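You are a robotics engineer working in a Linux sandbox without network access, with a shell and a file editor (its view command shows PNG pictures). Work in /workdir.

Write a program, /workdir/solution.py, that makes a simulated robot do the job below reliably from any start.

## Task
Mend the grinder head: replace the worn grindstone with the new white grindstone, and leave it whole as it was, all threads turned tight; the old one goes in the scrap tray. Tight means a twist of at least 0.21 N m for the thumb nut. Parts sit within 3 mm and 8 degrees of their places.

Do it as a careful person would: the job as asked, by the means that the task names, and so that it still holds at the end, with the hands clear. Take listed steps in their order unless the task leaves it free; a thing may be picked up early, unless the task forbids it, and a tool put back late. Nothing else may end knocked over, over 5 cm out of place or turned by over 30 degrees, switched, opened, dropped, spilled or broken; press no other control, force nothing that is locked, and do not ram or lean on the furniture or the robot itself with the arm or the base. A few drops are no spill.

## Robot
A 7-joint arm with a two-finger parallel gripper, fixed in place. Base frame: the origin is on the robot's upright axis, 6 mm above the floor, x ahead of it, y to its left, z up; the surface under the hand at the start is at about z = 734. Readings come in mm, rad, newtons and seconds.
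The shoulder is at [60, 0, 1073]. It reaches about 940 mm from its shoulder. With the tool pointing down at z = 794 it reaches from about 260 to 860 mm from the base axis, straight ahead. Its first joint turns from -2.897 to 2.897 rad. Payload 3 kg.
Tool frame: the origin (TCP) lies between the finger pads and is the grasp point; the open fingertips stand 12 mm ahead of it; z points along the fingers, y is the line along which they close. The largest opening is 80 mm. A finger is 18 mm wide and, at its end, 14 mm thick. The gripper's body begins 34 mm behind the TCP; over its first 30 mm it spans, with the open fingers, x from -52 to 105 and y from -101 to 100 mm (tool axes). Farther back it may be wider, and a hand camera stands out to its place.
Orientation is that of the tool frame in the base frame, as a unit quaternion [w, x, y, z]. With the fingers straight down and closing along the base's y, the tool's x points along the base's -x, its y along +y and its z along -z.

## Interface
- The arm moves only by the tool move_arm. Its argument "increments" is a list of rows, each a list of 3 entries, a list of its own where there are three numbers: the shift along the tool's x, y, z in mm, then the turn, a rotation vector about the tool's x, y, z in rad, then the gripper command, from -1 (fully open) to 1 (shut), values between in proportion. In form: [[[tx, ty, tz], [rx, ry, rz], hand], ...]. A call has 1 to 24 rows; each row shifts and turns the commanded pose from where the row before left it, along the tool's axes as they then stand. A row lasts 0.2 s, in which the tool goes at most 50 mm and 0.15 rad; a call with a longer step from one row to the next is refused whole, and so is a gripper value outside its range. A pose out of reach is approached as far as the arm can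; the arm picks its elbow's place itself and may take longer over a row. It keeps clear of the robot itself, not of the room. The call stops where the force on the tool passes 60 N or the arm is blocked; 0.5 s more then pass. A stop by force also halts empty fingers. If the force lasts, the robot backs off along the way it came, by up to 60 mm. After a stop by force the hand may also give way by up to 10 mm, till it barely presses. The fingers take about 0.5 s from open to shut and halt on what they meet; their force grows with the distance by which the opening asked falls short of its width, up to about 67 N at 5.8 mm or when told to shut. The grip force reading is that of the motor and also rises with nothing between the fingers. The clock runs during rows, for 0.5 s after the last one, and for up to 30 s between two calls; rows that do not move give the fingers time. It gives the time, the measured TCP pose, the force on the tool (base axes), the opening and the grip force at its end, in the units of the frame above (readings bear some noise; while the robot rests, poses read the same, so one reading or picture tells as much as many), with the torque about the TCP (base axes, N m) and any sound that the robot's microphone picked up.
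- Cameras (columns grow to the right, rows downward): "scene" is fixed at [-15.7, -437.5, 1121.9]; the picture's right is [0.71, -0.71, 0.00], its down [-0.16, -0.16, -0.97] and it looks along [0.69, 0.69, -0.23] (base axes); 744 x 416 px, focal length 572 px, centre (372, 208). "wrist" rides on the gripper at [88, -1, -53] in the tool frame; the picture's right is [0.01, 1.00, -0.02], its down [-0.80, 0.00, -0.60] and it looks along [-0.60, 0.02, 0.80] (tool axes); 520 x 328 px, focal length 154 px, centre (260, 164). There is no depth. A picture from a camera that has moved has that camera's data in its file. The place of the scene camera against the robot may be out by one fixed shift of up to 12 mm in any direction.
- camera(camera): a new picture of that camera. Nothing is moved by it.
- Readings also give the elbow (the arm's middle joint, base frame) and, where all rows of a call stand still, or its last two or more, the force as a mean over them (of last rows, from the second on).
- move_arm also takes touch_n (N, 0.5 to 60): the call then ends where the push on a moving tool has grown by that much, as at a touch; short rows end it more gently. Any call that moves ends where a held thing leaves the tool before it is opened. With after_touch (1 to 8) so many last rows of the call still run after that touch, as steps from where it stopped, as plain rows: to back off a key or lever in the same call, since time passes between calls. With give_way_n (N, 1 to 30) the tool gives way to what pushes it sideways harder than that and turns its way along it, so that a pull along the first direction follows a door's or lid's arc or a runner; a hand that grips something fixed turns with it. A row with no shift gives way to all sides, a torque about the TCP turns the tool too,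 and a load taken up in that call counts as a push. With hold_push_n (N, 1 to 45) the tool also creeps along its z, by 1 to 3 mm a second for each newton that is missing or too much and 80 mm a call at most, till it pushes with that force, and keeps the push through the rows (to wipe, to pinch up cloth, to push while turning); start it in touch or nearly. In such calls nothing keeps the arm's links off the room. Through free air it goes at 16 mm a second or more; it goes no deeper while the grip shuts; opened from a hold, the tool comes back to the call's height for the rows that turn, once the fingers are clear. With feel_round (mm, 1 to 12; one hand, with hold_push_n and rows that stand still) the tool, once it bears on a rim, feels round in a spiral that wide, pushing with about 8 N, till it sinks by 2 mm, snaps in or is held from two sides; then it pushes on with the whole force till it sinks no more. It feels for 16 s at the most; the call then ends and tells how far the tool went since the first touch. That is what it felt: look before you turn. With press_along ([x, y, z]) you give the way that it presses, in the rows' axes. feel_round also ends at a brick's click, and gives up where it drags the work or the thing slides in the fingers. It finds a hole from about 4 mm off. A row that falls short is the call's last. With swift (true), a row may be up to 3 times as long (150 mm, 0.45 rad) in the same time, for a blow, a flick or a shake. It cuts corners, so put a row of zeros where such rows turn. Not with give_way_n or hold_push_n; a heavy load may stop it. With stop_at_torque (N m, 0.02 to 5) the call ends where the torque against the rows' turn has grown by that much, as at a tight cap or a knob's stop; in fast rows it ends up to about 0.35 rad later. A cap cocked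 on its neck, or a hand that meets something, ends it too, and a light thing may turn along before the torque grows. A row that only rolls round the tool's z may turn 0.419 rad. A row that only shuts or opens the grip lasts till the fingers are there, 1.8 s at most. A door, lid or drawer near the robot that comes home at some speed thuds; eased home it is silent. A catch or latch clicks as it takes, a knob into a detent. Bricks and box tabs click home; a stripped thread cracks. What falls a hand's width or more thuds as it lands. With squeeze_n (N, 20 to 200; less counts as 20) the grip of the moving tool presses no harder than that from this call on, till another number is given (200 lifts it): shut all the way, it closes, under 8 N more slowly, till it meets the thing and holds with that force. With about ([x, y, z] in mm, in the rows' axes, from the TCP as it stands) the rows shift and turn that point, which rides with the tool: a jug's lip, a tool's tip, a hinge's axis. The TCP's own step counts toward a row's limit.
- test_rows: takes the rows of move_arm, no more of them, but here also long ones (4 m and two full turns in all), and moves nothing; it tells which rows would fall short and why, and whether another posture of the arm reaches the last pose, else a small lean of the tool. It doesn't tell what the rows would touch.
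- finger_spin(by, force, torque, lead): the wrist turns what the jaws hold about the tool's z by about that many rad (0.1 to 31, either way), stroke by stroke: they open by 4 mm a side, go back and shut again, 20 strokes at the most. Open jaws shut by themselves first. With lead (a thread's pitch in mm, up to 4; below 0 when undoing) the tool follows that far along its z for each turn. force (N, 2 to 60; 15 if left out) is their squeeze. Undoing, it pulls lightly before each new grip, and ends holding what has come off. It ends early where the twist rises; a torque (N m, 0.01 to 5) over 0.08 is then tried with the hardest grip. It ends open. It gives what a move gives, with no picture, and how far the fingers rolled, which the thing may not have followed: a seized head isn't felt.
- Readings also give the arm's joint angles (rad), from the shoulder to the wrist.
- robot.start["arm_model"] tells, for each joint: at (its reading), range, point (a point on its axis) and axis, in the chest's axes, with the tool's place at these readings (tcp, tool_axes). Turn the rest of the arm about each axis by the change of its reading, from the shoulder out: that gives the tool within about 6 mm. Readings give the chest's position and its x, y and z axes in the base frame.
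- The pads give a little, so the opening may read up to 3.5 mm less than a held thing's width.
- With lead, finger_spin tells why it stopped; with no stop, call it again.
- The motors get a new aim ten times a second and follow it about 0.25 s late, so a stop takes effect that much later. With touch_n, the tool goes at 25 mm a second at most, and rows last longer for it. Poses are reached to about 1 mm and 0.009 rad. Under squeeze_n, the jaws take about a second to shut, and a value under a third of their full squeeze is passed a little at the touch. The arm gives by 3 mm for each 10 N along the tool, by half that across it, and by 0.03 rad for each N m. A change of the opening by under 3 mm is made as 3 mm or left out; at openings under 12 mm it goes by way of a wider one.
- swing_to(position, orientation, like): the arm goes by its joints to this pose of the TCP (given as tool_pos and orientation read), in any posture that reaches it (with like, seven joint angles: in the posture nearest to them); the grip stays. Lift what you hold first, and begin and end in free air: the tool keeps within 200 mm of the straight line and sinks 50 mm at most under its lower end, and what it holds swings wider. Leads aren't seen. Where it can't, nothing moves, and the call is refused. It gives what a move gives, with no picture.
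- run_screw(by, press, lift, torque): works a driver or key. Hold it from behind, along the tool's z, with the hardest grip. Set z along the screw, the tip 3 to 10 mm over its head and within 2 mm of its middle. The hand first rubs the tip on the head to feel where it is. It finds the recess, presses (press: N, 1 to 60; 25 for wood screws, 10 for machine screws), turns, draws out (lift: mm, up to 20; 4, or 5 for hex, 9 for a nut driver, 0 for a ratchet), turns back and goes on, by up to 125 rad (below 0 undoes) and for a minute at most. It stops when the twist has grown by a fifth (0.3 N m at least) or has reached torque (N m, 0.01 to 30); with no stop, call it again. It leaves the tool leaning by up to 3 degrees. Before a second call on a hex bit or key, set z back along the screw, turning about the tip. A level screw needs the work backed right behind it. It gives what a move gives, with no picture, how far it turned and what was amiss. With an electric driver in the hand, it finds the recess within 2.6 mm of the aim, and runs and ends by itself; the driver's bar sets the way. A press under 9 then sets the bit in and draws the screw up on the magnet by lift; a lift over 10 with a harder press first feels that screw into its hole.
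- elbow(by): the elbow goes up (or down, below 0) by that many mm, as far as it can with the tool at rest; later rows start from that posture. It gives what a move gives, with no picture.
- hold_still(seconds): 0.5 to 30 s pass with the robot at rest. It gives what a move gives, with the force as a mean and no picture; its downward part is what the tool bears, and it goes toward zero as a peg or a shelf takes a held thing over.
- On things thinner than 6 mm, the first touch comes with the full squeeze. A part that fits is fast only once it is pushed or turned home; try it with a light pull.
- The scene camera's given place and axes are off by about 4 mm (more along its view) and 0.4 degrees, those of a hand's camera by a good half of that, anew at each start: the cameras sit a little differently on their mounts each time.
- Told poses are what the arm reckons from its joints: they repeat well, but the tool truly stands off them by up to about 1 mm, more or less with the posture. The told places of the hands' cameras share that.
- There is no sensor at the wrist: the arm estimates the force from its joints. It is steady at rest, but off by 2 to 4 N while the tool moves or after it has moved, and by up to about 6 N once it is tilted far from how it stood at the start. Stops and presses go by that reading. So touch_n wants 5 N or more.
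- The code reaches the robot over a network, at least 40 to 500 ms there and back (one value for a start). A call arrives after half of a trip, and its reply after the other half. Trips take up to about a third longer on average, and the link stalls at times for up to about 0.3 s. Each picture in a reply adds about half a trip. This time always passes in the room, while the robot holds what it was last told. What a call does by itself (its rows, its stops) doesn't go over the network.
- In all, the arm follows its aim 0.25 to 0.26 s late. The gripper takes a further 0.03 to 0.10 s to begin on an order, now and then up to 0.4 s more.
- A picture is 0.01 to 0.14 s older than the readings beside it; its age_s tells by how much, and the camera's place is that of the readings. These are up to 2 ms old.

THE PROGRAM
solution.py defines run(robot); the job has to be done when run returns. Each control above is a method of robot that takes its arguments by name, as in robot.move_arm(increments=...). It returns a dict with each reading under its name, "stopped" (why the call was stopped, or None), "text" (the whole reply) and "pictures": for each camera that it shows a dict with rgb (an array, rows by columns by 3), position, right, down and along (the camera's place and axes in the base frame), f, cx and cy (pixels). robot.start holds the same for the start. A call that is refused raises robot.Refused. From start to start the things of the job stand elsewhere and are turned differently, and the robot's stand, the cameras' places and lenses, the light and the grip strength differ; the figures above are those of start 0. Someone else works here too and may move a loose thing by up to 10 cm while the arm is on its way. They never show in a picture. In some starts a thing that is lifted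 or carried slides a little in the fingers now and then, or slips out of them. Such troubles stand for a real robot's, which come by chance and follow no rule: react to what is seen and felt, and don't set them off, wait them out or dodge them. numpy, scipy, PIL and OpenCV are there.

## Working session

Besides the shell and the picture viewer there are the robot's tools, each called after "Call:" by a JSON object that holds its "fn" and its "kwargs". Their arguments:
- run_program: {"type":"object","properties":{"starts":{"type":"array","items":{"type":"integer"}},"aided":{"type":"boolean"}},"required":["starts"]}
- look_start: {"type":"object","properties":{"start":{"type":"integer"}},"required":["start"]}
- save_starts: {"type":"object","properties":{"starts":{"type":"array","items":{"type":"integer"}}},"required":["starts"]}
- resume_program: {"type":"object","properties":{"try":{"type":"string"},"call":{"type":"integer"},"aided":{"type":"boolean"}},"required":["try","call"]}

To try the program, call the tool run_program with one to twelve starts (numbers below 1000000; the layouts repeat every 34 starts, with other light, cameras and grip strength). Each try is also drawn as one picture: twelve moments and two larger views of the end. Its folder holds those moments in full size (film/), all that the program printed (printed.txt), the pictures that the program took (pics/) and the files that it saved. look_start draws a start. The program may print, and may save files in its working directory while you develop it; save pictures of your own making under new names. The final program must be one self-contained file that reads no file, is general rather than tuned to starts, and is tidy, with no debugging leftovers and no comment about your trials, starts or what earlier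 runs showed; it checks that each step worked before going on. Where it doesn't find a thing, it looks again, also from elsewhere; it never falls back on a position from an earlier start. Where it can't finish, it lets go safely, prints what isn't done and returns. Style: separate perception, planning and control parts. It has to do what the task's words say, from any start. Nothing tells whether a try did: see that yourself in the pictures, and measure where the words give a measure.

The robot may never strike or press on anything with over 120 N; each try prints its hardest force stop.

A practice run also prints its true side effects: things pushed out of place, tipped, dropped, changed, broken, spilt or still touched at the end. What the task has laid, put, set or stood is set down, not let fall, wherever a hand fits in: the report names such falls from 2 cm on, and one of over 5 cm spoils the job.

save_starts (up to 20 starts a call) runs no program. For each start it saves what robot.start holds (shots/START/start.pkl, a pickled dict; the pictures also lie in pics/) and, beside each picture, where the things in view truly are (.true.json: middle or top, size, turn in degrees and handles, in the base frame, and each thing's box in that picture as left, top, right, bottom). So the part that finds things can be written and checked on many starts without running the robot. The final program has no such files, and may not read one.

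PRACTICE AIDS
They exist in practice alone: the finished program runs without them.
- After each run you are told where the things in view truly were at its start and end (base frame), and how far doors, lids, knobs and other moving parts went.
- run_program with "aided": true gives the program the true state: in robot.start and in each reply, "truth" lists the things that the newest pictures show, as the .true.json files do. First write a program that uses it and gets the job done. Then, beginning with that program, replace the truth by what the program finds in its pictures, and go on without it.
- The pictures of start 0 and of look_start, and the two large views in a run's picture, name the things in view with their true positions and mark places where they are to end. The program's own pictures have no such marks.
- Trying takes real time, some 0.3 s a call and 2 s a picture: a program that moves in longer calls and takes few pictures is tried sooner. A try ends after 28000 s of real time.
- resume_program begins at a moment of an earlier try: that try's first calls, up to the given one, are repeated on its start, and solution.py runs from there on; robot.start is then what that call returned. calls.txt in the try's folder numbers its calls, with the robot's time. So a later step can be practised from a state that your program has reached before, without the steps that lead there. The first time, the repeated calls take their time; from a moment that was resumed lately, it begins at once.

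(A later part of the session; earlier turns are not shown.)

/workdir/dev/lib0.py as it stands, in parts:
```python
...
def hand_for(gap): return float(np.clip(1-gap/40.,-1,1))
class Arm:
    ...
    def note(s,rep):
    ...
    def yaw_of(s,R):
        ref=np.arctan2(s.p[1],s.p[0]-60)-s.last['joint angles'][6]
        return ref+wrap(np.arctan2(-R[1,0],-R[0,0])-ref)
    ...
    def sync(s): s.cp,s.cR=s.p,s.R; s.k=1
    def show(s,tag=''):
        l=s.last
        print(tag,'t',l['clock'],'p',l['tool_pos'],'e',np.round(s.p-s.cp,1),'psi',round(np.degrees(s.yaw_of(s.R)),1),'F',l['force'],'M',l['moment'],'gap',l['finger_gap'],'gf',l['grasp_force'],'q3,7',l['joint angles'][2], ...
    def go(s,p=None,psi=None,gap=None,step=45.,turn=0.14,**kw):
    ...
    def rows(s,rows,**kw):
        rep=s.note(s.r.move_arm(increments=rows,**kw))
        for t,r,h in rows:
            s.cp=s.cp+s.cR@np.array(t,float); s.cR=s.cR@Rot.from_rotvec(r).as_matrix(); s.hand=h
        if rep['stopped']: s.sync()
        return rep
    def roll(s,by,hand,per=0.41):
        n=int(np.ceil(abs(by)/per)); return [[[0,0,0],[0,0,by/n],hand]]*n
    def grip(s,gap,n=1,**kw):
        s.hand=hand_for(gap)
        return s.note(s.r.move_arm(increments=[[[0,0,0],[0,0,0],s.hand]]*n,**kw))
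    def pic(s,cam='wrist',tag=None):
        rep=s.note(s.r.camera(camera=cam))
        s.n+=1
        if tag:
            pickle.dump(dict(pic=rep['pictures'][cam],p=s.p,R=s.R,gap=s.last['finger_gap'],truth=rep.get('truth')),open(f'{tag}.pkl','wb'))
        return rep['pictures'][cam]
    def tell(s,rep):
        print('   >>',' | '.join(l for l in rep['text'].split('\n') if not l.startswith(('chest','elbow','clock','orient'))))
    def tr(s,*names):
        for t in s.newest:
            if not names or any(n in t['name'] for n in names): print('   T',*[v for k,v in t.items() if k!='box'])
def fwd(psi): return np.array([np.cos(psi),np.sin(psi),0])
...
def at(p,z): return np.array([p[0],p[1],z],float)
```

```bash
cd /workdir; d=$(ls -d runs/* | tail -1); echo $d; cut -c1-190 $d/printed.txt; tail -1 $d/calls.txt
```

```text
runs/009_start0
grip st t 409.9 p [600.0, 6.7, 761.8] e [ 0.4 -0.7 -0.1] psi 10.9 F [-0.6, 1.5, 1.5] M [-0.11, -0.11, 0.07] gap 24.1 gf 66.7 q3,7 0.358 0.175 
   T white grindstone [704.0, 170.0, 872.0] [80.0, 80.0, 29.0] 156.0 0 [857.0, 886.0]
put st t 424.6 p [704.6, 169.5, 815.2] e [ 0.6 -0.1  5.2] psi 6.1 F [-0.4, 0.7, 9.5] M [-0.33, -0.02, 0.02] gap 24.1 gf 66.9 q3,7 0.445 0.419 
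   T white grindstone [704.0, 170.0, 802.0] [80.0, 80.0, 29.0] 156.0 0 [788.0, 816.0]
grip au t 437.6 p [499.8, 290.0, 759.4] e [ 0.   0.1 -0.5] psi 6.0 F [1.4, 2.0, 2.5] M [-0.33, 0.0, -0.03] gap 28.3 gf 66.7 q3,7 0.405 0.89 
   T feed auger [705.0, 169.0, 874.0] [28.0, 28.0, 34.0] -84.0 0 [857.0, 891.0]
put au t 451.4 p [703.9, 169.2, 841.9] e [0. 0. 0.] psi 6.1 F [0.2, 2.0, 2.4] M [-0.3, 0.23, 0.0] gap 28.3 gf 66.8 q3,7 0.463 0.405 stopped in row 16: the force on the tool changed by as muc
   T feed auger [704.0, 170.0, 834.0] [28.0, 28.0, 34.0] -84.0 0 [816.0, 851.0]
grip pl t 462.6 p [720.9, -49.4, 761.8] e [0.4 0.1 0.6] psi 6.1 F [-0.9, 2.4, 0.6] M [-0.26, -0.01, -0.06] gap 47.6 gf 67.5 q3,7 0.358 0.086 
   T upper grinding plate [704.0, 170.0, 873.0] [164.0, 103.0, 30.0] -84.0 0 [857.0, 888.0]
put pl t 475.9 p [704.7, 169.7, 827.8] e [0. 0. 0.] psi 6.0 F [0.6, 2.6, -0.7] M [-0.27, 0.17, 0.05] gap 47.6 gf 66.6 q3,7 0.429 0.401 stopped in row 22: the force on the tool changed by as 
   T upper grinding plate [704.0, 170.0, 815.0] [164.0, 103.0, 30.0] -84.0 0 [800.0, 830.0]
grip co t 486.9 p [540.3, 150.6, 770.1] e [-0.   0.1  0.1] psi 6.0 F [0.3, 2.4, 2.6] M [-0.03, 0.19, -0.05] gap 56.3 gf 67.2 q3,7 0.361 0.565 
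   T throat cover [704.0, 170.0, 884.0] [164.0, 103.0, 50.0] -84.0 0 [859.0, 909.0]
put co t 499.0 p [704.2, 169.1, 848.4] e [0. 0. 0.] psi 6.0 F [-0.5, 2.0, -2.2] M [-0.21, 0.01, 0.05] gap 56.3 gf 66.9 q3,7 0.45 0.393 stopped in row 18: the force on the tool changed by as 
   T throat cover [705.0, 170.0, 837.0] [164.0, 103.0, 50.0] -84.0 0 [813.0, 862.0]
298 503.4 s move_arm
```

```bash
cd /workdir && sed -i "s/l\['stopped'\] or '')/(l['stopped'] or '')[:60])/" dev/lib0.py && cat > dev/e4.py <<'EOF'
def run(robot):
    a=Arm(robot)
    c=np.array([704.0,169.6,837]); psi=np.radians(6); f=fwd(psi)
    still=lambda h:[[[0,0,0],[0,0,0],h]]
    n=np.array([696.9,239.9,0]); p=[560.3,250.4]
    a.go(at(p,900),psi+np.radians(2),gap=45); a.go(at(p,775)); a.go(at(p,751),step=6); a.grip(0); a.show('grip')
    a.go(at(p,880)); a.go(at(n,880),psi+np.radians(150)); a.go(at(n,858)); a.pic(tag='n0'); a.tr('nut')
    a.go(at(n,835),step=1.5,touch_n=6); a.show('touch'); a.pic(tag='n1'); a.tr('nut')
    a.rows([[[0,0,2],[0,0,0],1]]); a.show('press')
    o=hand_for(38)
    for k in range(18):
        rep=a.rows(a.roll(np.pi,1,0.41 if 0<k<11 else 0.14),stop_at_torque=0.35); a.show(f'turned {k}')
        if rep['stopped']:
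            a.tell(rep); break
        if k<3:
            a.rows([[[0,0,-6],[0,0,0],1]]); a.show(' pulled'); a.rows([[[0,0,6],[0,0,0],1]])
        a.rows([[[0,0,0.75],[0,0,0],1]]+still(o)+a.roll(-np.pi,o)+still(1))
        if k%4==0: a.pic(); a.tr('nut')
    a.pic(); a.tr('nut')
    for k in range(25):
        rep=a.rows(a.roll(0.04,1)+still(1)*2); a.show('more'); 
        if k==0: a.tell(rep)
        if k%5==4: a.pic(); a.tr('nut')
    a.grip(40); a.go(at(n,890))
EOF
cat dev/lib0.py dev/e4.py > solution.py
```

```text
(no output)
```

Call:
{"fn": "resume_program", "kwargs": {"try": "009_start0", "call": 298, "aided": true}}

```text
start 0: the program ran to its end; ended at 673 s after 81 calls; force stops 0; side effects: none; picture: runs/010_start0/film.png
truly, at the start (base frame, mm): white grindstone middle [600.0, 8.0, 749.0], turned 161.0 degrees; upper grinding plate middle [704.0, 170.0, 815.0], turned -84.0 degrees; throat cover middle [704.0, 170.0, 837.0], turned -84.0 degrees; thumb nut middle [697.0, 240.0, 831.0], turned 107.0 degrees; thumb nut middle [711.0, 99.0, 832.0], turned -29.0 degrees; millhead scrap top [688.0, 437.0, 738.0], turned -54.0 degrees
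truly, at the end (base frame, mm): feed auger middle [704.0, 170.0, 834.0], turned -84.0 degrees; upper grinding plate middle [705.0, 170.0, 815.0], turned -84.0 degrees; throat cover middle [705.0, 169.0, 837.0], turned -84.0 degrees; thumb nut middle [697.0, 240.0, 831.0], turned 7.0 degrees; thumb nut middle [560.0, 310.0, 745.0], turned -171.0 degrees; worn grindstone middle [689.0, 438.0, 752.0], turned -84.0 degrees; millhead scrap top [688.0, 437.0, 738.0], turned -54.0 degrees; scrap tray middle [688.0, 437.0, 749.0], turned -54.0 degrees; leaflet middle [977.0, 184.0, 868.0], turned -88.0 degrees
.13, 1.23, 0.43] gap 29.4 gf 67.5 q3,7 0.59 -0.478 
more t 648.5 p [697.3, 240.2, 832.1] e [ 0.3  0.4 -0.8] psi 64.6 F [1.8, 0.7, 1.5] M [0.2, -0.28, 0.84] gap 29.4 gf 66.9 q3,7 0.583 -0.442 
more t 650.0 p [697.3, 240.2, 832.1] e [ 0.3  0.4 -0.8] psi 62.4 F [6.9, 4.6, 0.2] M [-0.09, 1.2, 0.55] gap 29.4 gf 66.8 q3,7 0.578 -0.408 
more t 651.6 p [697.3, 240.1, 832.2] e [ 0.3  0.3 -0.7] psi 60.2 F [0.4, 5.7, 2.7] M [-0.48, -1.18, 0.3] gap 29.4 gf 67.2 q3,7 0.569 -0.374 
more t 653.1 p [697.4, 240.1, 832.2] e [ 0.4  0.3 -0.7] psi 57.6 F [3.1, 3.8, 0.6] M [-0.38, -0.98, 0.32] gap 29.0 gf 66.7 q3,7 0.562 -0.335 
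   T thumb nut [697.0, 240.0, 831.0] [30.0, 30.0, 21.0] 23.0 0 [820.0, 841.0]
   T thumb nut [560.0, 310.0, 745.0] [30.0, 30.0, 21.0] -171.0 0 [734.0, 755.0]
more t 655.3 p [697.4, 240.0, 832.2] e [ 0.4  0.2 -0.7] psi 55.5 F [3.3, 6.5, -0.6] M [-0.92, -0.77, 0.07] gap 29.0 gf 67.5 q3,7 0.555 -0.302 
more t 656.8 p [697.4, 240.0, 832.2] e [ 0.4  0.2 -0.7] psi 53.2 F [5.8, 4.8, 1.2] M [0.1, 0.88, 0.55] gap 29.0 gf 66.3 q3,7 0.546 -0.262 
more t 658.3 p [697.4, 240.0, 832.2] e [ 0.4  0.2 -0.7] psi 51.1 F [3.3, 6.8, 2.1] M [-0.67, -0.82, 0.76] gap 29.0 gf 67.0 q3,7 0.539 -0.23 
more t 660.0 p [697.4, 240.0, 832.2] e [ 0.4  0.2 -0.7] psi 48.9 F [5.2, 0.2, 0.6] M [0.77, 1.12, 0.93] gap 29.0 gf 67.0 q3,7 0.531 -0.194 
more t 661.5 p [697.4, 239.9, 832.2] e [ 0.4  0.1 -0.7] psi 46.9 F [3.7, 4.6, -1.9] M [-0.93, -0.56, 0.41] gap 29.0 gf 66.8 q3,7 0.527 -0.166 
   T thumb nut [697.0, 240.0, 831.0] [30.0, 30.0, 21.0] 15.0 0 [820.0, 841.0]
   T thumb nut [560.0, 310.0, 745.0] [30.0, 30.0, 21.0] -171.0 0 [734.0, 755.0]
more t 663.6 p [697.4, 239.9, 832.2] e [ 0.4  0.1 -0.7] psi 44.5 F [4.3, 6.0, -1.2] M [-1.01, -0.52, 0.59] gap 29.0 gf 66.9 q3,7 0.518 -0.127 
more t 665.1 p [697.4, 239.9, 832.2] e [ 0.4  0.1 -0.7] psi 42.5 F [7.4, 6.1, 0.0] M [0.01, 0.99, 0.82] gap 29.0 gf 66.7 q3,7 0.511 -0.094 
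more t 666.7 p [697.4, 239.8, 832.2] e [ 0.4  0.  -0.7] psi 40.1 F [2.7, 1.9, 0.3] M [-0.84, -0.48, 0.34] gap 29.4 gf 67.0 q3,7 0.503 -0.058 
more t 668.2 p [697.4, 239.8, 832.2] e [ 0.4  0.  -0.7] psi 37.8 F [4.3, 0.7, 1.9] M [0.47, 0.87, 1.13] gap 29.4 gf 67.4 q3,7 0.496 -0.023 
more t 669.8 p [697.4, 239.8, 832.1] e [ 0.4  0.  -0.8] psi 35.5 F [2.6, -1.0, -0.1] M [0.83, 0.77, 1.16] gap 29.4 gf 66.6 q3,7 0.489 0.012 
   T thumb nut [697.0, 240.0, 831.0] [30.0, 30.0, 21.0] 7.0 0 [820.0, 841.0]
   T thumb nut [560.0, 310.0, 745.0] [30.0, 30.0, 21.0] -171.0 0 [734.0, 755.0]
```

```bash
cd /workdir; d=$(ls -d runs/* | tail -1); echo $d; grep -v '560.0, 310' $d/printed.txt; tail -1 $d/calls.txt
```

```text
runs/010_start0
grip t 509.7 p [560.0, 250.3, 751.0] e [-0.2 -0.1  0. ] psi 7.9 F [0.0, 4.5, 1.5] M [-0.44, 0.03, 0.02] gap 28.7 gf 66.9 q3,7 0.377 0.705 
   T thumb nut [696.0, 241.0, 852.0] [30.0, 30.0, 21.0] -69.0 0 [841.0, 863.0]
touch t 520.8 p [697.5, 239.4, 845.1] e [0. 0. 0.] psi 155.9 F [-0.4, 3.3, 2.6] M [-0.37, 0.12, -0.02] gap 28.7 gf 66.8 q3,7 0.831 -1.93 stopped in row 11: the force on the tool changed by as much 
   T thumb nut [697.0, 240.0, 839.0] [30.0, 30.0, 21.0] -69.0 0 [828.0, 849.0]
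press t 522.6 p [697.5, 239.4, 845.1] e [-0. -0.  2.] psi 155.9 F [0.2, 1.8, 5.9] M [-0.36, 0.17, -0.01] gap 28.7 gf 67.4 q3,7 0.831 -1.929 
turned 0 t 528.1 p [696.6, 240.1, 844.5] e [-0.9  0.7  1.4] psi -23.9 F [-1.1, 1.4, 2.4] M [-0.05, -0.08, -0.05] gap 28.7 gf 67.1 q3,7 0.3 0.941 
 pulled t 529.2 p [696.6, 240.1, 844.5] e [-0.9  0.7 -4.6] psi -23.9 F [3.7, 3.7, -8.4] M [0.0, -0.19, -0.05] gap 28.7 gf 66.7 q3,7 0.3 0.941 
   T thumb nut [697.0, 240.0, 838.0] [30.0, 30.0, 21.0] 112.0 0 [827.0, 849.0]
turned 1 t 537.5 p [697.3, 239.6, 842.0] e [-0.2  0.2 -0.4] psi -24.2 F [2.7, 0.5, 1.7] M [-0.23, 0.07, -0.06] gap 29.7 gf 67.5 q3,7 0.312 0.951 
 pulled t 538.7 p [697.3, 239.6, 842.1] e [-0.2  0.2 -6.2] psi -24.2 F [7.4, 2.1, -9.5] M [-0.19, -0.05, -0.09] gap 29.7 gf 67.2 q3,7 0.312 0.949 
turned 2 t 546.2 p [697.5, 239.7, 841.2] e [-0.   0.3 -0.4] psi -24.2 F [3.7, 2.8, -2.5] M [-0.41, 0.17, -0.17] gap 29.7 gf 67.1 q3,7 0.311 0.951 
 pulled t 547.4 p [697.5, 239.7, 841.2] e [ 0.   0.3 -6.4] psi -24.2 F [7.6, 4.9, -11.9] M [-0.41, 0.05, -0.16] gap 29.7 gf 66.3 q3,7 0.311 0.951 
turned 3 t 554.7 p [697.0, 239.9, 840.7] e [-0.5  0.5 -0.2] psi -24.1 F [0.6, 1.3, 2.8] M [-0.22, 0.14, 0.03] gap 29.7 gf 66.9 q3,7 0.312 0.951 
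turned 4 t 561.2 p [697.4, 239.7, 839.4] e [-0.1  0.3 -0.7] psi -24.4 F [1.9, 1.7, 0.5] M [-0.35, -0.07, 0.12] gap 29.7 gf 66.8 q3,7 0.295 0.948 
   T thumb nut [697.0, 240.0, 836.0] [30.0, 30.0, 21.0] 111.0 0 [825.0, 846.0]
turned 5 t 568.2 p [697.4, 239.5, 839.1] e [-0.1  0.1 -0.3] psi -24.5 F [3.0, 0.6, -0.8] M [0.13, 0.33, -0.13] gap 29.7 gf 66.7 q3,7 0.312 0.956 
turned 6 t 574.6 p [697.1, 239.7, 837.9] e [-0.4  0.3 -0.7] psi -23.9 F [-0.2, 3.3, 0.4] M [-0.27, 0.0, 0.0] gap 29.7 gf 67.4 q3,7 0.321 0.951 
turned 7 t 581.1 p [697.5, 239.4, 837.3] e [-0.  -0.  -0.6] psi -24.2 F [0.9, 2.6, 0.8] M [-0.15, -0.03, 0.01] gap 29.7 gf 67.3 q3,7 0.321 0.96 
turned 8 t 588.3 p [697.5, 239.4, 836.0] e [-0.  -0.  -1.1] psi -24.2 F [4.0, 1.7, -0.6] M [0.2, 0.4, -0.01] gap 29.7 gf 66.8 q3,7 0.321 0.958 
   T thumb nut [697.0, 240.0, 833.0] [30.0, 30.0, 21.0] 111.0 0 [823.0, 844.0]
turned 9 t 595.8 p [697.7, 239.2, 836.0] e [ 0.2 -0.2 -0.4] psi -24.1 F [3.6, 0.2, -0.2] M [-0.03, 0.29, 0.0] gap 29.7 gf 66.6 q3,7 0.321 0.956 
turned 10 t 602.0 p [697.0, 239.9, 834.9] e [-0.5  0.5 -0.7] psi -24.2 F [-1.0, 0.6, 2.0] M [0.0, 0.07, -0.07] gap 29.7 gf 66.9 q3,7 0.312 0.955 
turned 11 t 611.5 p [697.7, 239.5, 833.8] e [ 0.2  0.1 -1.1] psi -24.2 F [1.3, 1.1, -0.6] M [-0.29, 0.06, -0.01] gap 29.7 gf 67.1 q3,7 0.318 0.96 
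turned 12 t 621.1 p [697.3, 239.7, 833.6] e [-0.2  0.3 -0.5] psi -24.6 F [1.9, 0.2, -0.7] M [-0.17, 0.02, -0.01] gap 29.7 gf 67.0 q3,7 0.332 0.97 
   T thumb nut [697.0, 240.0, 831.0] [30.0, 30.0, 21.0] 110.0 0 [820.0, 841.0]
turned 13 t 628.3 p [697.0, 239.8, 832.9] e [0. 0. 0.] psi 90.5 F [-2.1, -0.1, 4.2] M [0.32, 0.25, 0.15] gap 29.7 gf 66.9 q3,7 0.667 -0.857 stopped in row 10: the torque grew by the amount asked; the 
   >> tool_pos: [697.0, 239.8, 832.9] | force: [-2.1, -0.1, 4.2] | moment: [0.32, 0.25, 0.15] | finger_gap: 29.7 | grasp_force: 66.9 | joint angles: [-0.201, 0.85, 0.667, 1.639, -0.644, 0.883, -0.857] | joints allow a turn about the tool's z of: [3.665, -2.967] | stopped in row 10: the torque grew by the amount asked; the commanded pose is now the measured one
   T thumb nut [697.0, 240.0, 831.0] [30.0, 30.0, 21.0] 46.0 0 [820.0, 841.0]
more t 630.5 p [697.0, 239.8, 832.6] e [ 0.   0.  -0.3] psi 89.1 F [-4.0, 1.4, 1.4] M [-0.1, -1.21, 0.11] gap 29.7 gf 66.5 q3,7 0.663 -0.834 
   >> tool_pos: [697.0, 239.8, 832.6] | force: [-4.0, 1.4, 1.4] | mean force: [0.86, 0.95, 1.07] | moment: [-0.1, -1.21, 0.11] | finger_gap: 29.7 | grasp_force: 66.5 | joint angles: [-0.197, 0.848, 0.663, 1.641, -0.641, 0.881, -0.834] | joints allow a turn about the tool's z of: [3.665, -2.967]
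more t 632.0 p [697.0, 239.8, 832.4] e [ 0.   0.  -0.5] psi 86.9 F [-4.1, 2.1, 0.7] M [-0.22, -1.25, 0.11] gap 29.7 gf 67.0 q3,7 0.654 -0.798 
more t 633.6 p [697.0, 239.7, 832.1] e [ 0.  -0.1 -0.8] psi 84.6 F [5.0, 1.5, 0.5] M [-0.15, 1.54, 0.39] gap 29.7 gf 67.2 q3,7 0.648 -0.761 
more t 635.1 p [697.0, 239.7, 832.1] e [ 0.  -0.1 -0.8] psi 82.3 F [-0.4, 1.1, 0.5] M [0.16, 0.9, 0.81] gap 29.7 gf 66.7 q3,7 0.641 -0.724 
more t 636.6 p [697.0, 239.7, 832.1] e [ 0.  -0.1 -0.8] psi 80.2 F [-3.0, -1.8, 0.6] M [0.43, -0.76, 0.54] gap 29.7 gf 66.8 q3,7 0.634 -0.691 
   T thumb nut [697.0, 240.0, 831.0] [30.0, 30.0, 21.0] 36.0 0 [820.0, 841.0]
more t 638.8 p [697.1, 239.8, 832.1] e [ 0.1  0.  -0.8] psi 78.0 F [-3.6, 2.0, 1.6] M [-0.19, -1.29, 0.18] gap 29.7 gf 66.9 q3,7 0.627 -0.656 
more t 640.3 p [697.1, 239.8, 832.1] e [ 0.1  0.  -0.8] psi 75.5 F [-2.7, 1.6, -0.1] M [-0.3, -1.17, 0.25] gap 29.7 gf 67.2 q3,7 0.618 -0.614 
more t 641.8 p [697.1, 239.9, 832.1] e [ 0.1  0.1 -0.8] psi 73.4 F [-3.1, 1.5, 1.3] M [-0.27, -1.17, 0.28] gap 29.7 gf 66.2 q3,7 0.611 -0.581 
more t 643.3 p [697.2, 240.0, 832.1] e [ 0.2  0.2 -0.8] psi 71.0 F [-0.3, 2.1, -0.5] M [0.02, 0.8, 0.89] gap 29.4 gf 67.0 q3,7 0.604 -0.545 
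more t 644.8 p [697.2, 240.1, 832.1] e [ 0.2  0.3 -0.8] psi 68.9 F [2.4, 3.6, 0.9] M [-0.74, -0.08, -0.09] gap 29.4 gf 66.8 q3,7 0.597 -0.51 
   T thumb nut [697.0, 240.0, 831.0] [30.0, 30.0, 21.0] 28.0 0 [820.0, 841.0]
more t 647.0 p [697.3, 240.1, 832.1] e [ 0.3  0.3 -0.8] psi 66.9 F [5.4, 3.9, -0.1] M [-0.13, 1.23, 0.43] gap 29.4 gf 67.5 q3,7 0.59 -0.478 
more t 648.5 p [697.3, 240.2, 832.1] e [ 0.3  0.4 -0.8] psi 64.6 F [1.8, 0.7, 1.5] M [0.2, -0.28, 0.84] gap 29.4 gf 66.9 q3,7 0.583 -0.442 
more t 650.0 p [697.3, 240.2, 832.1] e [ 0.3  0.4 -0.8] psi 62.4 F [6.9, 4.6, 0.2] M [-0.09, 1.2, 0.55] gap 29.4 gf 66.8 q3,7 0.578 -0.408 
more t 651.6 p [697.3, 240.1, 832.2] e [ 0.3  0.3 -0.7] psi 60.2 F [0.4, 5.7, 2.7] M [-0.48, -1.18, 0.3] gap 29.4 gf 67.2 q3,7 0.569 -0.374 
more t 653.1 p [697.4, 240.1, 832.2] e [ 0.4  0.3 -0.7] psi 57.6 F [3.1, 3.8, 0.6] M [-0.38, -0.98, 0.32] gap 29.0 gf 66.7 q3,7 0.562 -0.335 
   T thumb nut [697.0, 240.0, 831.0] [30.0, 30.0, 21.0] 23.0 0 [820.0, 841.0]
more t 655.3 p [697.4, 240.0, 832.2] e [ 0.4  0.2 -0.7] psi 55.5 F [3.3, 6.5, -0.6] M [-0.92, -0.77, 0.07] gap 29.0 gf 67.5 q3,7 0.555 -0.302 
more t 656.8 p [697.4, 240.0, 832.2] e [ 0.4  0.2 -0.7] psi 53.2 F [5.8, 4.8, 1.2] M [0.1, 0.88, 0.55] gap 29.0 gf 66.3 q3,7 0.546 -0.262 
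more t 658.3 p [697.4, 240.0, 832.2] e [ 0.4  0.2 -0.7] psi 51.1 F [3.3, 6.8, 2.1] M [-0.67, -0.82, 0.76] gap 29.0 gf 67.0 q3,7 0.539 -0.23 
more t 660.0 p [697.4, 240.0, 832.2] e [ 0.4  0.2 -0.7] psi 48.9 F [5.2, 0.2, 0.6] M [0.77, 1.12, 0.93] gap 29.0 gf 67.0 q3,7 0.531 -0.194 
more t 661.5 p [697.4, 239.9, 832.2] e [ 0.4  0.1 -0.7] psi 46.9 F [3.7, 4.6, -1.9] M [-0.93, -0.56, 0.41] gap 29.0 gf 66.8 q3,7 0.527 -0.166 
   T thumb nut [697.0, 240.0, 831.0] [30.0, 30.0, 21.0] 15.0 0 [820.0, 841.0]
more t 663.6 p [697.4, 239.9, 832.2] e [ 0.4  0.1 -0.7] psi 44.5 F [4.3, 6.0, -1.2] M [-1.01, -0.52, 0.59] gap 29.0 gf 66.9 q3,7 0.518 -0.127 
more t 665.1 p [697.4, 239.9, 832.2] e [ 0.4  0.1 -0.7] psi 42.5 F [7.4, 6.1, 0.0] M [0.01, 0.99, 0.82] gap 29.0 gf 66.7 q3,7 0.511 -0.094 
more t 666.7 p [697.4, 239.8, 832.2] e [ 0.4  0.  -0.7] psi 40.1 F [2.7, 1.9, 0.3] M [-0.84, -0.48, 0.34] gap 29.4 gf 67.0 q3,7 0.503 -0.058 
more t 668.2 p [697.4, 239.8, 832.2] e [ 0.4  0.  -0.7] psi 37.8 F [4.3, 0.7, 1.9] M [0.47, 0.87, 1.13] gap 29.4 gf 67.4 q3,7 0.496 -0.023 
more t 669.8 p [697.4, 239.8, 832.1] e [ 0.4  0.  -0.8] psi 35.5 F [2.6, -1.0, -0.1] M [0.83, 0.77, 1.16] gap 29.4 gf 66.6 q3,7 0.489 0.012 
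   T thumb nut [697.0, 240.0, 831.0] [30.0, 30.0, 21.0] 7.0 0 [820.0, 841.0]
379 673.0 s move_arm
```

```bash
cd /workdir && awk '$2>605 && $2<633' runs/010_start0/calls.txt; cat > dev/e5.py <<'EOF'
def run(robot):
    a=Arm(robot); a.show()
    still=lambda h:[[[0,0,0],[0,0,0],h]]
    a.rows([[[0,0,-0.5],[0,0,0],1]])
    for k in range(30):
        a.rows(a.roll(0.1,1)); ms=[a.last['moment']]
        for j in range(3 if k>6 else 0):
            a.note(robot.hold_still(seconds=0.5)); ms.append(a.last['moment'])
        ms=np.array(ms)
        y=''
        if k%3==2: a.pic(); y=[(t['yaw'],t['foot_top_z']) for t in a.newest if 'nut' in t['name'] and t['centre'][2]>800]
        print(k,'psi',round(np.degrees(a.yaw_of(a.R)),1),'lag',round(a.yaw_of(a.R)-a.psi,3),'Mz',ms[:,2],round(ms[:,2].mean(),2),'My',ms[:,1],'gap',a.last['finger_gap'],y)
    a.grip(40); a.go(a.cp+50*Z)
EOF
cat dev/lib0.py dev/e5.py > solution.py
```

```text
340 605.9 s move_arm
341 611.5 s move_arm
342 615.6 s move_arm
343 621.1 s move_arm
344 624.9 s move_arm
345 625.3 s camera
346 628.3 s move_arm
347 628.8 s camera
348 630.5 s move_arm
349 632.0 s move_arm
```

Call:
{"fn": "resume_program", "kwargs": {"try": "010_start0", "call": 344, "aided": true}}

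```text
start 0: the program ran to its end; ended at 769 s after 112 calls; force stops 0; side effects: the hand isn't clear of millhead cover; picture: runs/011_start0/film.png
truly, at the start (base frame, mm): white grindstone middle [600.0, 8.0, 749.0], turned 161.0 degrees; upper grinding plate middle [704.0, 170.0, 815.0], turned -84.0 degrees; throat cover middle [704.0, 170.0, 837.0], turned -84.0 degrees; thumb nut middle [697.0, 240.0, 831.0], turned 107.0 degrees; thumb nut middle [711.0, 99.0, 832.0], turned -29.0 degrees; millhead scrap top [688.0, 437.0, 738.0], turned -54.0 degrees
truly, at the end (base frame, mm): feed auger middle [704.0, 170.0, 834.0], turned -84.0 degrees; upper grinding plate middle [705.0, 170.0, 815.0], turned -84.0 degrees; throat cover middle [705.0, 169.0, 837.0], turned -84.0 degrees; thumb nut middle [697.0, 240.0, 831.0], turned -5.0 degrees; thumb nut middle [560.0, 310.0, 745.0], turned -171.0 degrees; worn grindstone middle [689.0, 438.0, 752.0], turned -84.0 degrees; millhead scrap top [688.0, 437.0, 738.0], turned -54.0 degrees; scrap tray middle [688.0, 437.0, 749.0], turned -54.0 degrees; leaflet middle [977.0, 184.0, 868.0], turned -88.0 degrees
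.07] 0.07 My [0.1] gap 29.7 
5 psi 121.6 lag 0.004 Mz [0.] 0.0 My [0.26] gap 29.7 [(76.0, [820.0, 841.0])]
6 psi 115.7 lag 0.001 Mz [0.07] 0.07 My [0.09] gap 29.7 
7 psi 110.0 lag 0.0 Mz [-0.04 -0.06 -0.04 -0.03] -0.04 My [0.03 0.04 0.05 0.05] gap 29.7 
8 psi 104.2 lag 0.0 Mz [-0.05  0.09  0.   -0.03] 0.0 My [-0.43 -0.71 -0.19 -0.24] gap 29.7 [(59.0, [820.0, 841.0])]
9 psi 98.8 lag 0.005 Mz [ 0.08 -0.23 -0.06  0.16] -0.01 My [1.35 1.15 1.21 1.25] gap 29.7 
10 psi 93.0 lag 0.005 Mz [-0.12  0.22 -0.2  -0.18] -0.07 My [-0.37  1.31  1.04 -1.01] gap 29.7 
11 psi 87.2 lag 0.004 Mz [0.25 0.3  0.18 0.43] 0.29 My [-1.2   1.76  1.41  1.28] gap 29.7 [(43.0, [820.0, 841.0])]
12 psi 81.6 lag 0.005 Mz [-0.01 -0.34 -0.28 -0.05] -0.17 My [-1.13 -0.96 -1.   -1.31] gap 29.7 
13 psi 75.6 lag 0.001 Mz [ 0.67 -0.62  0.55  0.27] 0.22 My [-1.24 -0.87  1.21  1.39] gap 29.7 
14 psi 69.8 lag -0.0 Mz [ 0.87  0.1   0.03 -0.18] 0.2 My [ 1.3  -0.9  -1.18 -1.21] gap 29.7 [(28.0, [820.0, 841.0])]
15 psi 64.0 lag -0.001 Mz [ 0.22 -0.1   0.59 -0.62] 0.02 My [-1.17 -1.36  0.73 -0.8 ] gap 29.4 
16 psi 58.2 lag -0.004 Mz [ 0.78  0.13 -0.71 -0.31] -0.03 My [-0.57 -0.98 -0.8  -1.14] gap 29.4 
17 psi 53.1 lag 0.008 Mz [ 0.62  0.26  0.62 -0.11] 0.35 My [ 0.71  1.12 -0.56 -0.53] gap 29.0 [(20.0, [820.0, 841.0])]
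18 psi 47.8 lag 0.016 Mz [1.18 0.26 0.87 0.1 ] 0.6 My [-0.15  1.07  0.77 -0.58] gap 29.0 
19 psi 41.9 lag 0.014 Mz [ 1.11  0.92 -0.22 -0.25] 0.39 My [ 0.52  0.97 -0.4  -0.42] gap 29.0 
20 psi 36.2 lag 0.014 Mz [ 1.23  0.71 -0.28  1.03] 0.67 My [ 0.14 -0.37 -0.53  0.73] gap 29.0 [(5.0, [820.0, 841.0])]
21 psi 30.6 lag 0.016 Mz [1.4  1.11 0.56 0.33] 0.85 My [ 0.03  0.6   0.86 -0.28] gap 29.4 
22 psi 24.6 lag 0.011 Mz [1.32 0.35 0.51 0.31] 0.62 My [ 0.52 -0.55  0.85 -0.59] gap 29.4 
23 psi 18.6 lag 0.007 Mz [ 0.94  0.24  0.63 -0.56] 0.31 My [ 0.23 -0.51  0.74 -0.64] gap 29.4 [(0.0, [820.0, 841.0])]
24 psi 12.6 lag 0.002 Mz [1.04 0.25 0.25 0.25] 0.45 My [ 0.45 -0.3   0.42  0.74] gap 29.0 
25 psi 7.3 lag 0.01 Mz [1.45 0.36 0.71 0.58] 0.78 My [ 0.49  0.25 -0.09 -0.32] gap 29.0 
26 psi 1.4 lag 0.005 Mz [ 1.33  1.03  0.03 -0.21] 0.55 My [ 0.19  0.22 -0.09 -0.32] gap 29.4 [(-3.0, [820.0, 841.0])]
27 psi -4.5 lag 0.003 Mz [ 1.29  0.34  0.58 -0.43] 0.44 My [ 0.07 -0.51  0.15 -0.3 ] gap 29.7 
28 psi -10.4 lag -0.001 Mz [ 1.03 -0.1   0.4   0.12] 0.36 My [ 0.22 -0.08  0.06 -0.29] gap 29.4 
29 psi -15.9 lag 0.004 Mz [0.82 0.48 0.22 0.07] 0.4 My [ 0.02 -0.39 -0.55 -0.76] gap 29.0 [(-5.0, [820.0, 841.0])]
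```

```bash
cd /workdir; d=$(ls -d runs/* | tail -1); echo $d; head -16 $d/printed.txt; tail -1 $d/calls.txt
```

```text
runs/011_start0
 t 624.9 p [697.1, 239.6, 833.0] e [0. 0. 0.] psi 155.8 F [-0.9, 1.5, -0.1] M [-0.19, -0.09, 0.02] gap 29.7 gf 67.0 q3,7 0.836 -1.909 
0 psi 150.2 lag 0.003 Mz [-0.05] -0.05 My [0.01] gap 29.7 
1 psi 144.4 lag 0.001 Mz [0.12] 0.12 My [-0.09] gap 29.7 
2 psi 138.7 lag 0.002 Mz [-0.03] -0.03 My [0.33] gap 29.7 [(93.0, [820.0, 841.0])]
3 psi 132.9 lag 0.0 Mz [0.08] 0.08 My [0.03] gap 29.7 
4 psi 127.1 lag 0.0 Mz [0.07] 0.07 My [0.1] gap 29.7 
5 psi 121.6 lag 0.004 Mz [0.] 0.0 My [0.26] gap 29.7 [(76.0, [820.0, 841.0])]
6 psi 115.7 lag 0.001 Mz [0.07] 0.07 My [0.09] gap 29.7 
7 psi 110.0 lag 0.0 Mz [-0.04 -0.06 -0.04 -0.03] -0.04 My [0.03 0.04 0.05 0.05] gap 29.7 
8 psi 104.2 lag 0.0 Mz [-0.05  0.09  0.   -0.03] 0.0 My [-0.43 -0.71 -0.19 -0.24] gap 29.7 [(59.0, [820.0, 841.0])]
9 psi 98.8 lag 0.005 Mz [ 0.08 -0.23 -0.06  0.16] -0.01 My [1.35 1.15 1.21 1.25] gap 29.7 
10 psi 93.0 lag 0.005 Mz [-0.12  0.22 -0.2  -0.18] -0.07 My [-0.37  1.31  1.04 -1.01] gap 29.7 
11 psi 87.2 lag 0.004 Mz [0.25 0.3  0.18 0.43] 0.29 My [-1.2   1.76  1.41  1.28] gap 29.7 [(43.0, [820.0, 841.0])]
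12 psi 81.6 lag 0.005 Mz [-0.01 -0.34 -0.28 -0.05] -0.17 My [-1.13 -0.96 -1.   -1.31] gap 29.7 
13 psi 75.6 lag 0.001 Mz [ 0.67 -0.62  0.55  0.27] 0.22 My [-1.24 -0.87  1.21  1.39] gap 29.7 
14 psi 69.8 lag -0.0 Mz [ 0.87  0.1   0.03 -0.18] 0.2 My [ 1.3  -0.9  -1.18 -1.21] gap 29.7 [(28.0, [820.0, 841.0])]
456 768.6 s move_arm
```

```bash
cd /workdir && cat > dev/e5.py <<'EOF'
def run(robot):
    a=Arm(robot); a.show()
    still=lambda h:[[[0,0,0],[0,0,0],h]]
    def ny():
        a.pic(); return [(t['yaw'],t['foot_top_z']) for t in a.newest if 'nut' in t['name'] and t['centre'][2]>800]
    def probe(k,n=3,y=True):
        ms=[a.last['moment']]
        for j in range(n):
            a.note(robot.hold_still(seconds=0.5)); ms.append(a.last['moment'])
        ms=np.array(ms)
        print(k,'psi',round(np.degrees(a.yaw_of(a.R)),1),'lag',round(a.yaw_of(a.R)-a.psi,3),'Mz',ms[:,2],round(ms[:,2].mean(),2),'My',ms[:,1],'gap',a.last['finger_gap'],a.last['grasp_force'],a.last['mean force'],ny() if y else '')
    p=a.cp.copy(); psi=a.psi
    rep=a.note(robot.finger_spin(by=4,force=30,torque=0.35,lead=1.25)); a.tell(rep); a.sync(); print(ny())
    a.go(p+[0,0,6],psi,gap=40); a.grip(0); probe('high grip')
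    for k in range(8):
        a.rows(a.roll(0.12,1)); probe(k,y=k%2==1)
    a.grip(40); a.go(p+[0,0,2],psi); a.grip(0,squeeze_n=25); probe('soft')
    for k in range(3):
        a.rows(a.roll(0.12,1)); probe(k,y=k==2)
    a.grip(40,squeeze_n=200); a.go(p+[0,0,2],psi); a.grip(0); probe('hard')
    for k in range(6):
        a.rows(a.roll(0.5,1,0.1)); probe(k)
    a.grip(40); a.go(a.cp+90*Z); print(ny()); robot.hold_still(seconds=10); print(ny())
EOF
cat dev/lib0.py dev/e5.py > solution.py
```

```text
(no output)
```

Call:
{"fn": "resume_program", "kwargs": {"try": "010_start0", "call": 344, "aided": true}}

```text
start 0: the program ran to its end; ended at 798 s after 107 calls; force stops 0; side effects: none; picture: runs/012_start0/film.png
truly, at the start (base frame, mm): white grindstone middle [600.0, 8.0, 749.0], turned 161.0 degrees; upper grinding plate middle [704.0, 170.0, 815.0], turned -84.0 degrees; throat cover middle [704.0, 170.0, 837.0], turned -84.0 degrees; thumb nut middle [697.0, 240.0, 831.0], turned 107.0 degrees; thumb nut middle [711.0, 99.0, 832.0], turned -29.0 degrees; millhead scrap top [688.0, 437.0, 738.0], turned -54.0 degrees
truly, at the end (base frame, mm): feed auger middle [704.0, 170.0, 834.0], turned -84.0 degrees; upper grinding plate middle [705.0, 170.0, 815.0], turned -84.0 degrees; throat cover middle [705.0, 169.0, 837.0], turned -84.0 degrees; thumb nut middle [697.0, 240.0, 831.0], turned -4.0 degrees; thumb nut middle [560.0, 310.0, 745.0], turned -171.0 degrees; worn grindstone middle [689.0, 438.0, 752.0], turned -84.0 degrees; millhead scrap top [688.0, 437.0, 738.0], turned -54.0 degrees; scrap tray middle [688.0, 437.0, 749.0], turned -54.0 degrees; leaflet middle [977.0, 184.0, 868.0], turned -88.0 degrees
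p 28.3 67.1 [-1.87, 2.22, 0.5] 
1 psi 142.6 lag 0.008 Mz [0.67 0.   0.27 0.33] 0.32 My [ 0.14  0.97 -0.13 -0.26] gap 28.0 67.2 [-2.02, 3.07, 0.86] [(26.0, [820.0, 841.0])]
2 psi 135.0 lag -0.004 Mz [ 0.56  0.15 -0.03  0.12] 0.2 My [ 0.53  0.01  0.64 -0.29] gap 28.3 66.7 [2.61, 6.06, 0.23] 
3 psi 128.3 lag -0.0 Mz [0.51 0.3  0.06 0.19] 0.26 My [ 0.3   0.28 -0.32 -0.21] gap 28.3 67.4 [3.12, 5.48, 1.53] [(25.0, [820.0, 841.0])]
4 psi 121.7 lag 0.004 Mz [0.98 0.55 0.35 0.31] 0.55 My [-0.05 -0.44 -0.47  0.78] gap 28.3 67.0 [4.07, 6.73, -1.2] 
5 psi 114.7 lag 0.002 Mz [ 0.71  0.05  0.04 -0.03] 0.19 My [ 0.34  0.62 -0.35  0.91] gap 28.7 67.2 [0.95, 1.19, 1.22] [(23.0, [820.0, 841.0])]
6 psi 107.4 lag -0.005 Mz [ 0.32  0.14 -0.17  0.09] 0.1 My [ 0.21  0.64 -0.74 -0.46] gap 28.3 67.3 [-0.75, 3.15, 1.36] 
7 psi 100.8 lag -0.0 Mz [ 0.59  0.26  0.06 -0.1 ] 0.2 My [-0.21  0.79  0.75  0.21] gap 28.3 67.0 [0.31, 3.14, 0.94] [(23.0, [820.0, 841.0])]
soft psi 155.6 lag -0.002 Mz [0.25 0.27 0.28 0.25] 0.26 My [-0.06 -0.01  0.12 -0.06] gap 29.7 20.1 [3.82, 5.96, 0.31] [(23.0, [820.0, 841.0])]
0 psi 148.9 lag 0.0 Mz [0.19 0.17 0.17 0.18] 0.18 My [ 0.03  0.04 -0.01  0.04] gap 29.0 19.9 [-1.26, 2.23, 3.72] 
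1 psi 142.1 lag 0.001 Mz [0.47 0.27 0.1  0.28] 0.28 My [ 0.04 -0.2   0.45 -0.11] gap 29.4 21.9 [1.55, 4.75, 0.83] 
2 psi 135.1 lag -0.001 Mz [0.4  0.23 0.17 0.12] 0.23 My [-0.01  0.53  0.47  0.52] gap 29.7 23.9 [-0.73, 3.99, 0.85] [(23.0, [820.0, 841.0])]
hard psi 155.5 lag -0.004 Mz [-0.26 -0.35 -0.52  0.26] -0.22 My [ 0.68  0.76  0.72 -0.14] gap 29.7 67.4 [1.37, 2.57, 0.58] [(23.0, [820.0, 841.0])]
0 psi 127.7 lag 0.011 Mz [1.15 0.74 0.33 0.6 ] 0.7 My [ 0.42  0.81  1.25 -1.17] gap 29.0 67.0 [0.12, 5.77, 2.31] [(6.0, [820.0, 841.0])]
1 psi 99.1 lag 0.011 Mz [ 1.47  0.72 -0.08 -0.07] 0.51 My [ 0.63  1.53 -0.97 -1.05] gap 29.4 67.4 [1.88, 9.63, 0.77] [(1.0, [820.0, 841.0])]
2 psi 70.2 lag 0.007 Mz [0.86 0.01 0.72 0.06] 0.41 My [-0.87 -1.16  1.19 -0.91] gap 29.4 66.7 [0.39, 3.23, -0.5] [(-1.0, [820.0, 841.0])]
3 psi 41.4 lag 0.004 Mz [1.03 0.03 0.66 0.56] 0.57 My [ 0.34 -0.99  0.71  0.9 ] gap 29.7 66.9 [-1.81, 0.48, 0.67] [(-2.0, [820.0, 841.0])]
4 psi 12.5 lag 0.0 Mz [ 1.   -0.39 -0.66 -0.31] -0.09 My [ 0.04 -0.45 -0.65 -0.38] gap 29.4 67.2 [1.06, 2.35, -0.78] [(-3.0, [820.0, 841.0])]
5 psi -15.6 lag 0.009 Mz [ 0.63  0.95 -0.06 -0.22] 0.32 My [-0.46 -0.3  -0.55 -0.05] gap 29.0 67.5 [-0.31, 2.56, 0.09] [(-4.0, [820.0, 841.0])]
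[(-4.0, [820.0, 841.0])]
[(-4.0, [820.0, 841.0])]
```

```bash
cd /workdir; d=$(ls -d runs/* | tail -1); echo $d; head -16 $d/printed.txt; tail -1 $d/calls.txt
```

```text
runs/012_start0
 t 624.9 p [697.1, 239.6, 833.0] e [0. 0. 0.] psi 155.8 F [-0.9, 1.5, -0.1] M [-0.19, -0.09, 0.02] gap 29.7 gf 67.0 q3,7 0.836 -1.909 
   >> tool_pos: [697.1, 239.6, 834.8] | force: [-0.8, 0.8, -0.9] | mean force: [-0.41, 0.94, -0.78] | moment: [0.02, -0.03, 0.06] | finger_gap: 45.5 | grasp_force: 0.0 | joint angles: [0.501, 0.71, -0.161, 1.67, 0.147, 0.775, 1.976] | fingers rolled: 3.997 | strokes: 4
[(34.0, [820.0, 841.0])]
high grip psi 155.9 lag 0.001 Mz [-0.18  0.03  0.14  0.1 ] 0.02 My [ 0.42 -0.06 -0.1  -0.06] gap 28.3 66.6 [2.29, 3.49, 0.67] [(34.0, [820.0, 841.0])]
0 psi 149.3 lag 0.006 Mz [0.72 0.25 0.37 0.07] 0.35 My [ 0.02  0.59 -0.19  0.62] gap 28.3 67.1 [-1.87, 2.22, 0.5] 
1 psi 142.6 lag 0.008 Mz [0.67 0.   0.27 0.33] 0.32 My [ 0.14  0.97 -0.13 -0.26] gap 28.0 67.2 [-2.02, 3.07, 0.86] [(26.0, [820.0, 841.0])]
2 psi 135.0 lag -0.004 Mz [ 0.56  0.15 -0.03  0.12] 0.2 My [ 0.53  0.01  0.64 -0.29] gap 28.3 66.7 [2.61, 6.06, 0.23] 
3 psi 128.3 lag -0.0 Mz [0.51 0.3  0.06 0.19] 0.26 My [ 0.3   0.28 -0.32 -0.21] gap 28.3 67.4 [3.12, 5.48, 1.53] [(25.0, [820.0, 841.0])]
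4 psi 121.7 lag 0.004 Mz [0.98 0.55 0.35 0.31] 0.55 My [-0.05 -0.44 -0.47  0.78] gap 28.3 67.0 [4.07, 6.73, -1.2] 
5 psi 114.7 lag 0.002 Mz [ 0.71  0.05  0.04 -0.03] 0.19 My [ 0.34  0.62 -0.35  0.91] gap 28.7 67.2 [0.95, 1.19, 1.22] [(23.0, [820.0, 841.0])]
6 psi 107.4 lag -0.005 Mz [ 0.32  0.14 -0.17  0.09] 0.1 My [ 0.21  0.64 -0.74 -0.46] gap 28.3 67.3 [-0.75, 3.15, 1.36] 
7 psi 100.8 lag -0.0 Mz [ 0.59  0.26  0.06 -0.1 ] 0.2 My [-0.21  0.79  0.75  0.21] gap 28.3 67.0 [0.31, 3.14, 0.94] [(23.0, [820.0, 841.0])]
soft psi 155.6 lag -0.002 Mz [0.25 0.27 0.28 0.25] 0.26 My [-0.06 -0.01  0.12 -0.06] gap 29.7 20.1 [3.82, 5.96, 0.31] [(23.0, [820.0, 841.0])]
0 psi 148.9 lag 0.0 Mz [0.19 0.17 0.17 0.18] 0.18 My [ 0.03  0.04 -0.01  0.04] gap 29.0 19.9 [-1.26, 2.23, 3.72] 
1 psi 142.1 lag 0.001 Mz [0.47 0.27 0.1  0.28] 0.28 My [ 0.04 -0.2   0.45 -0.11] gap 29.4 21.9 [1.55, 4.75, 0.83] 
2 psi 135.1 lag -0.001 Mz [0.4  0.23 0.17 0.12] 0.23 My [-0.01  0.53  0.47  0.52] gap 29.7 23.9 [-0.73, 3.99, 0.85] [(23.0, [820.0, 841.0])]
451 797.7 s camera
```

```bash
cd /workdir && cat > dev/e6.py <<'EOF'
def run(robot):
    a=Arm(robot)
    T=dict(a.truth)
    c=np.array(T['throat cover']['centre']); st=np.array(T['white grindstone']['centre']); tz=T['white grindstone']['foot_top_z'][0]
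    az=np.arctan2(c[1],c[0]-60); f=fwd(az)
    a.go(at(c-200*f,tz+320),az); a.pic(tag='v0'); a.tr('leaflet','white','tray')
    a.go(at(c-30*f,tz+240),az); a.pic(tag='v1')
    a.go(at(c,tz+165),az-1.3); a.pic(tag='v2'); a.show()
    a.go(at(c,tz+165),az+1.7); a.pic(tag='v3'); a.show()
    a.go(at(c,tz+165),az); a.pic(tag='v4'); a.show()
    a.go(at(c,tz+165),gap=20); a.go(at(c,tz+150),gap=44); a.go(at(c,tz+125),step=2,touch_n=6); a.show('touch'); a.pic(tag='v5'); a.tr('cover','white')
    a.go(at(c,tz+165))
    st=np.array(a.truth['white grindstone']['centre'])
    for k in range(3):
        az=np.arctan2(st[1],st[0]-60); f=fwd(az)
        a.go(at(st,tz+165),az); a.go(at(st+30*f,tz+110)); a.pic(tag=f'w{k}'); a.tr('white')
        s2=np.array(a.truth['white grindstone']['centre'])
        if np.linalg.norm(s2-st)<3: break
        st=s2; a.go(at(a.cp,tz+165))
    a.go(at(st,tz+165))
EOF
cat dev/lib0.py dev/e6.py > solution.py
```

```text
(no output)
```

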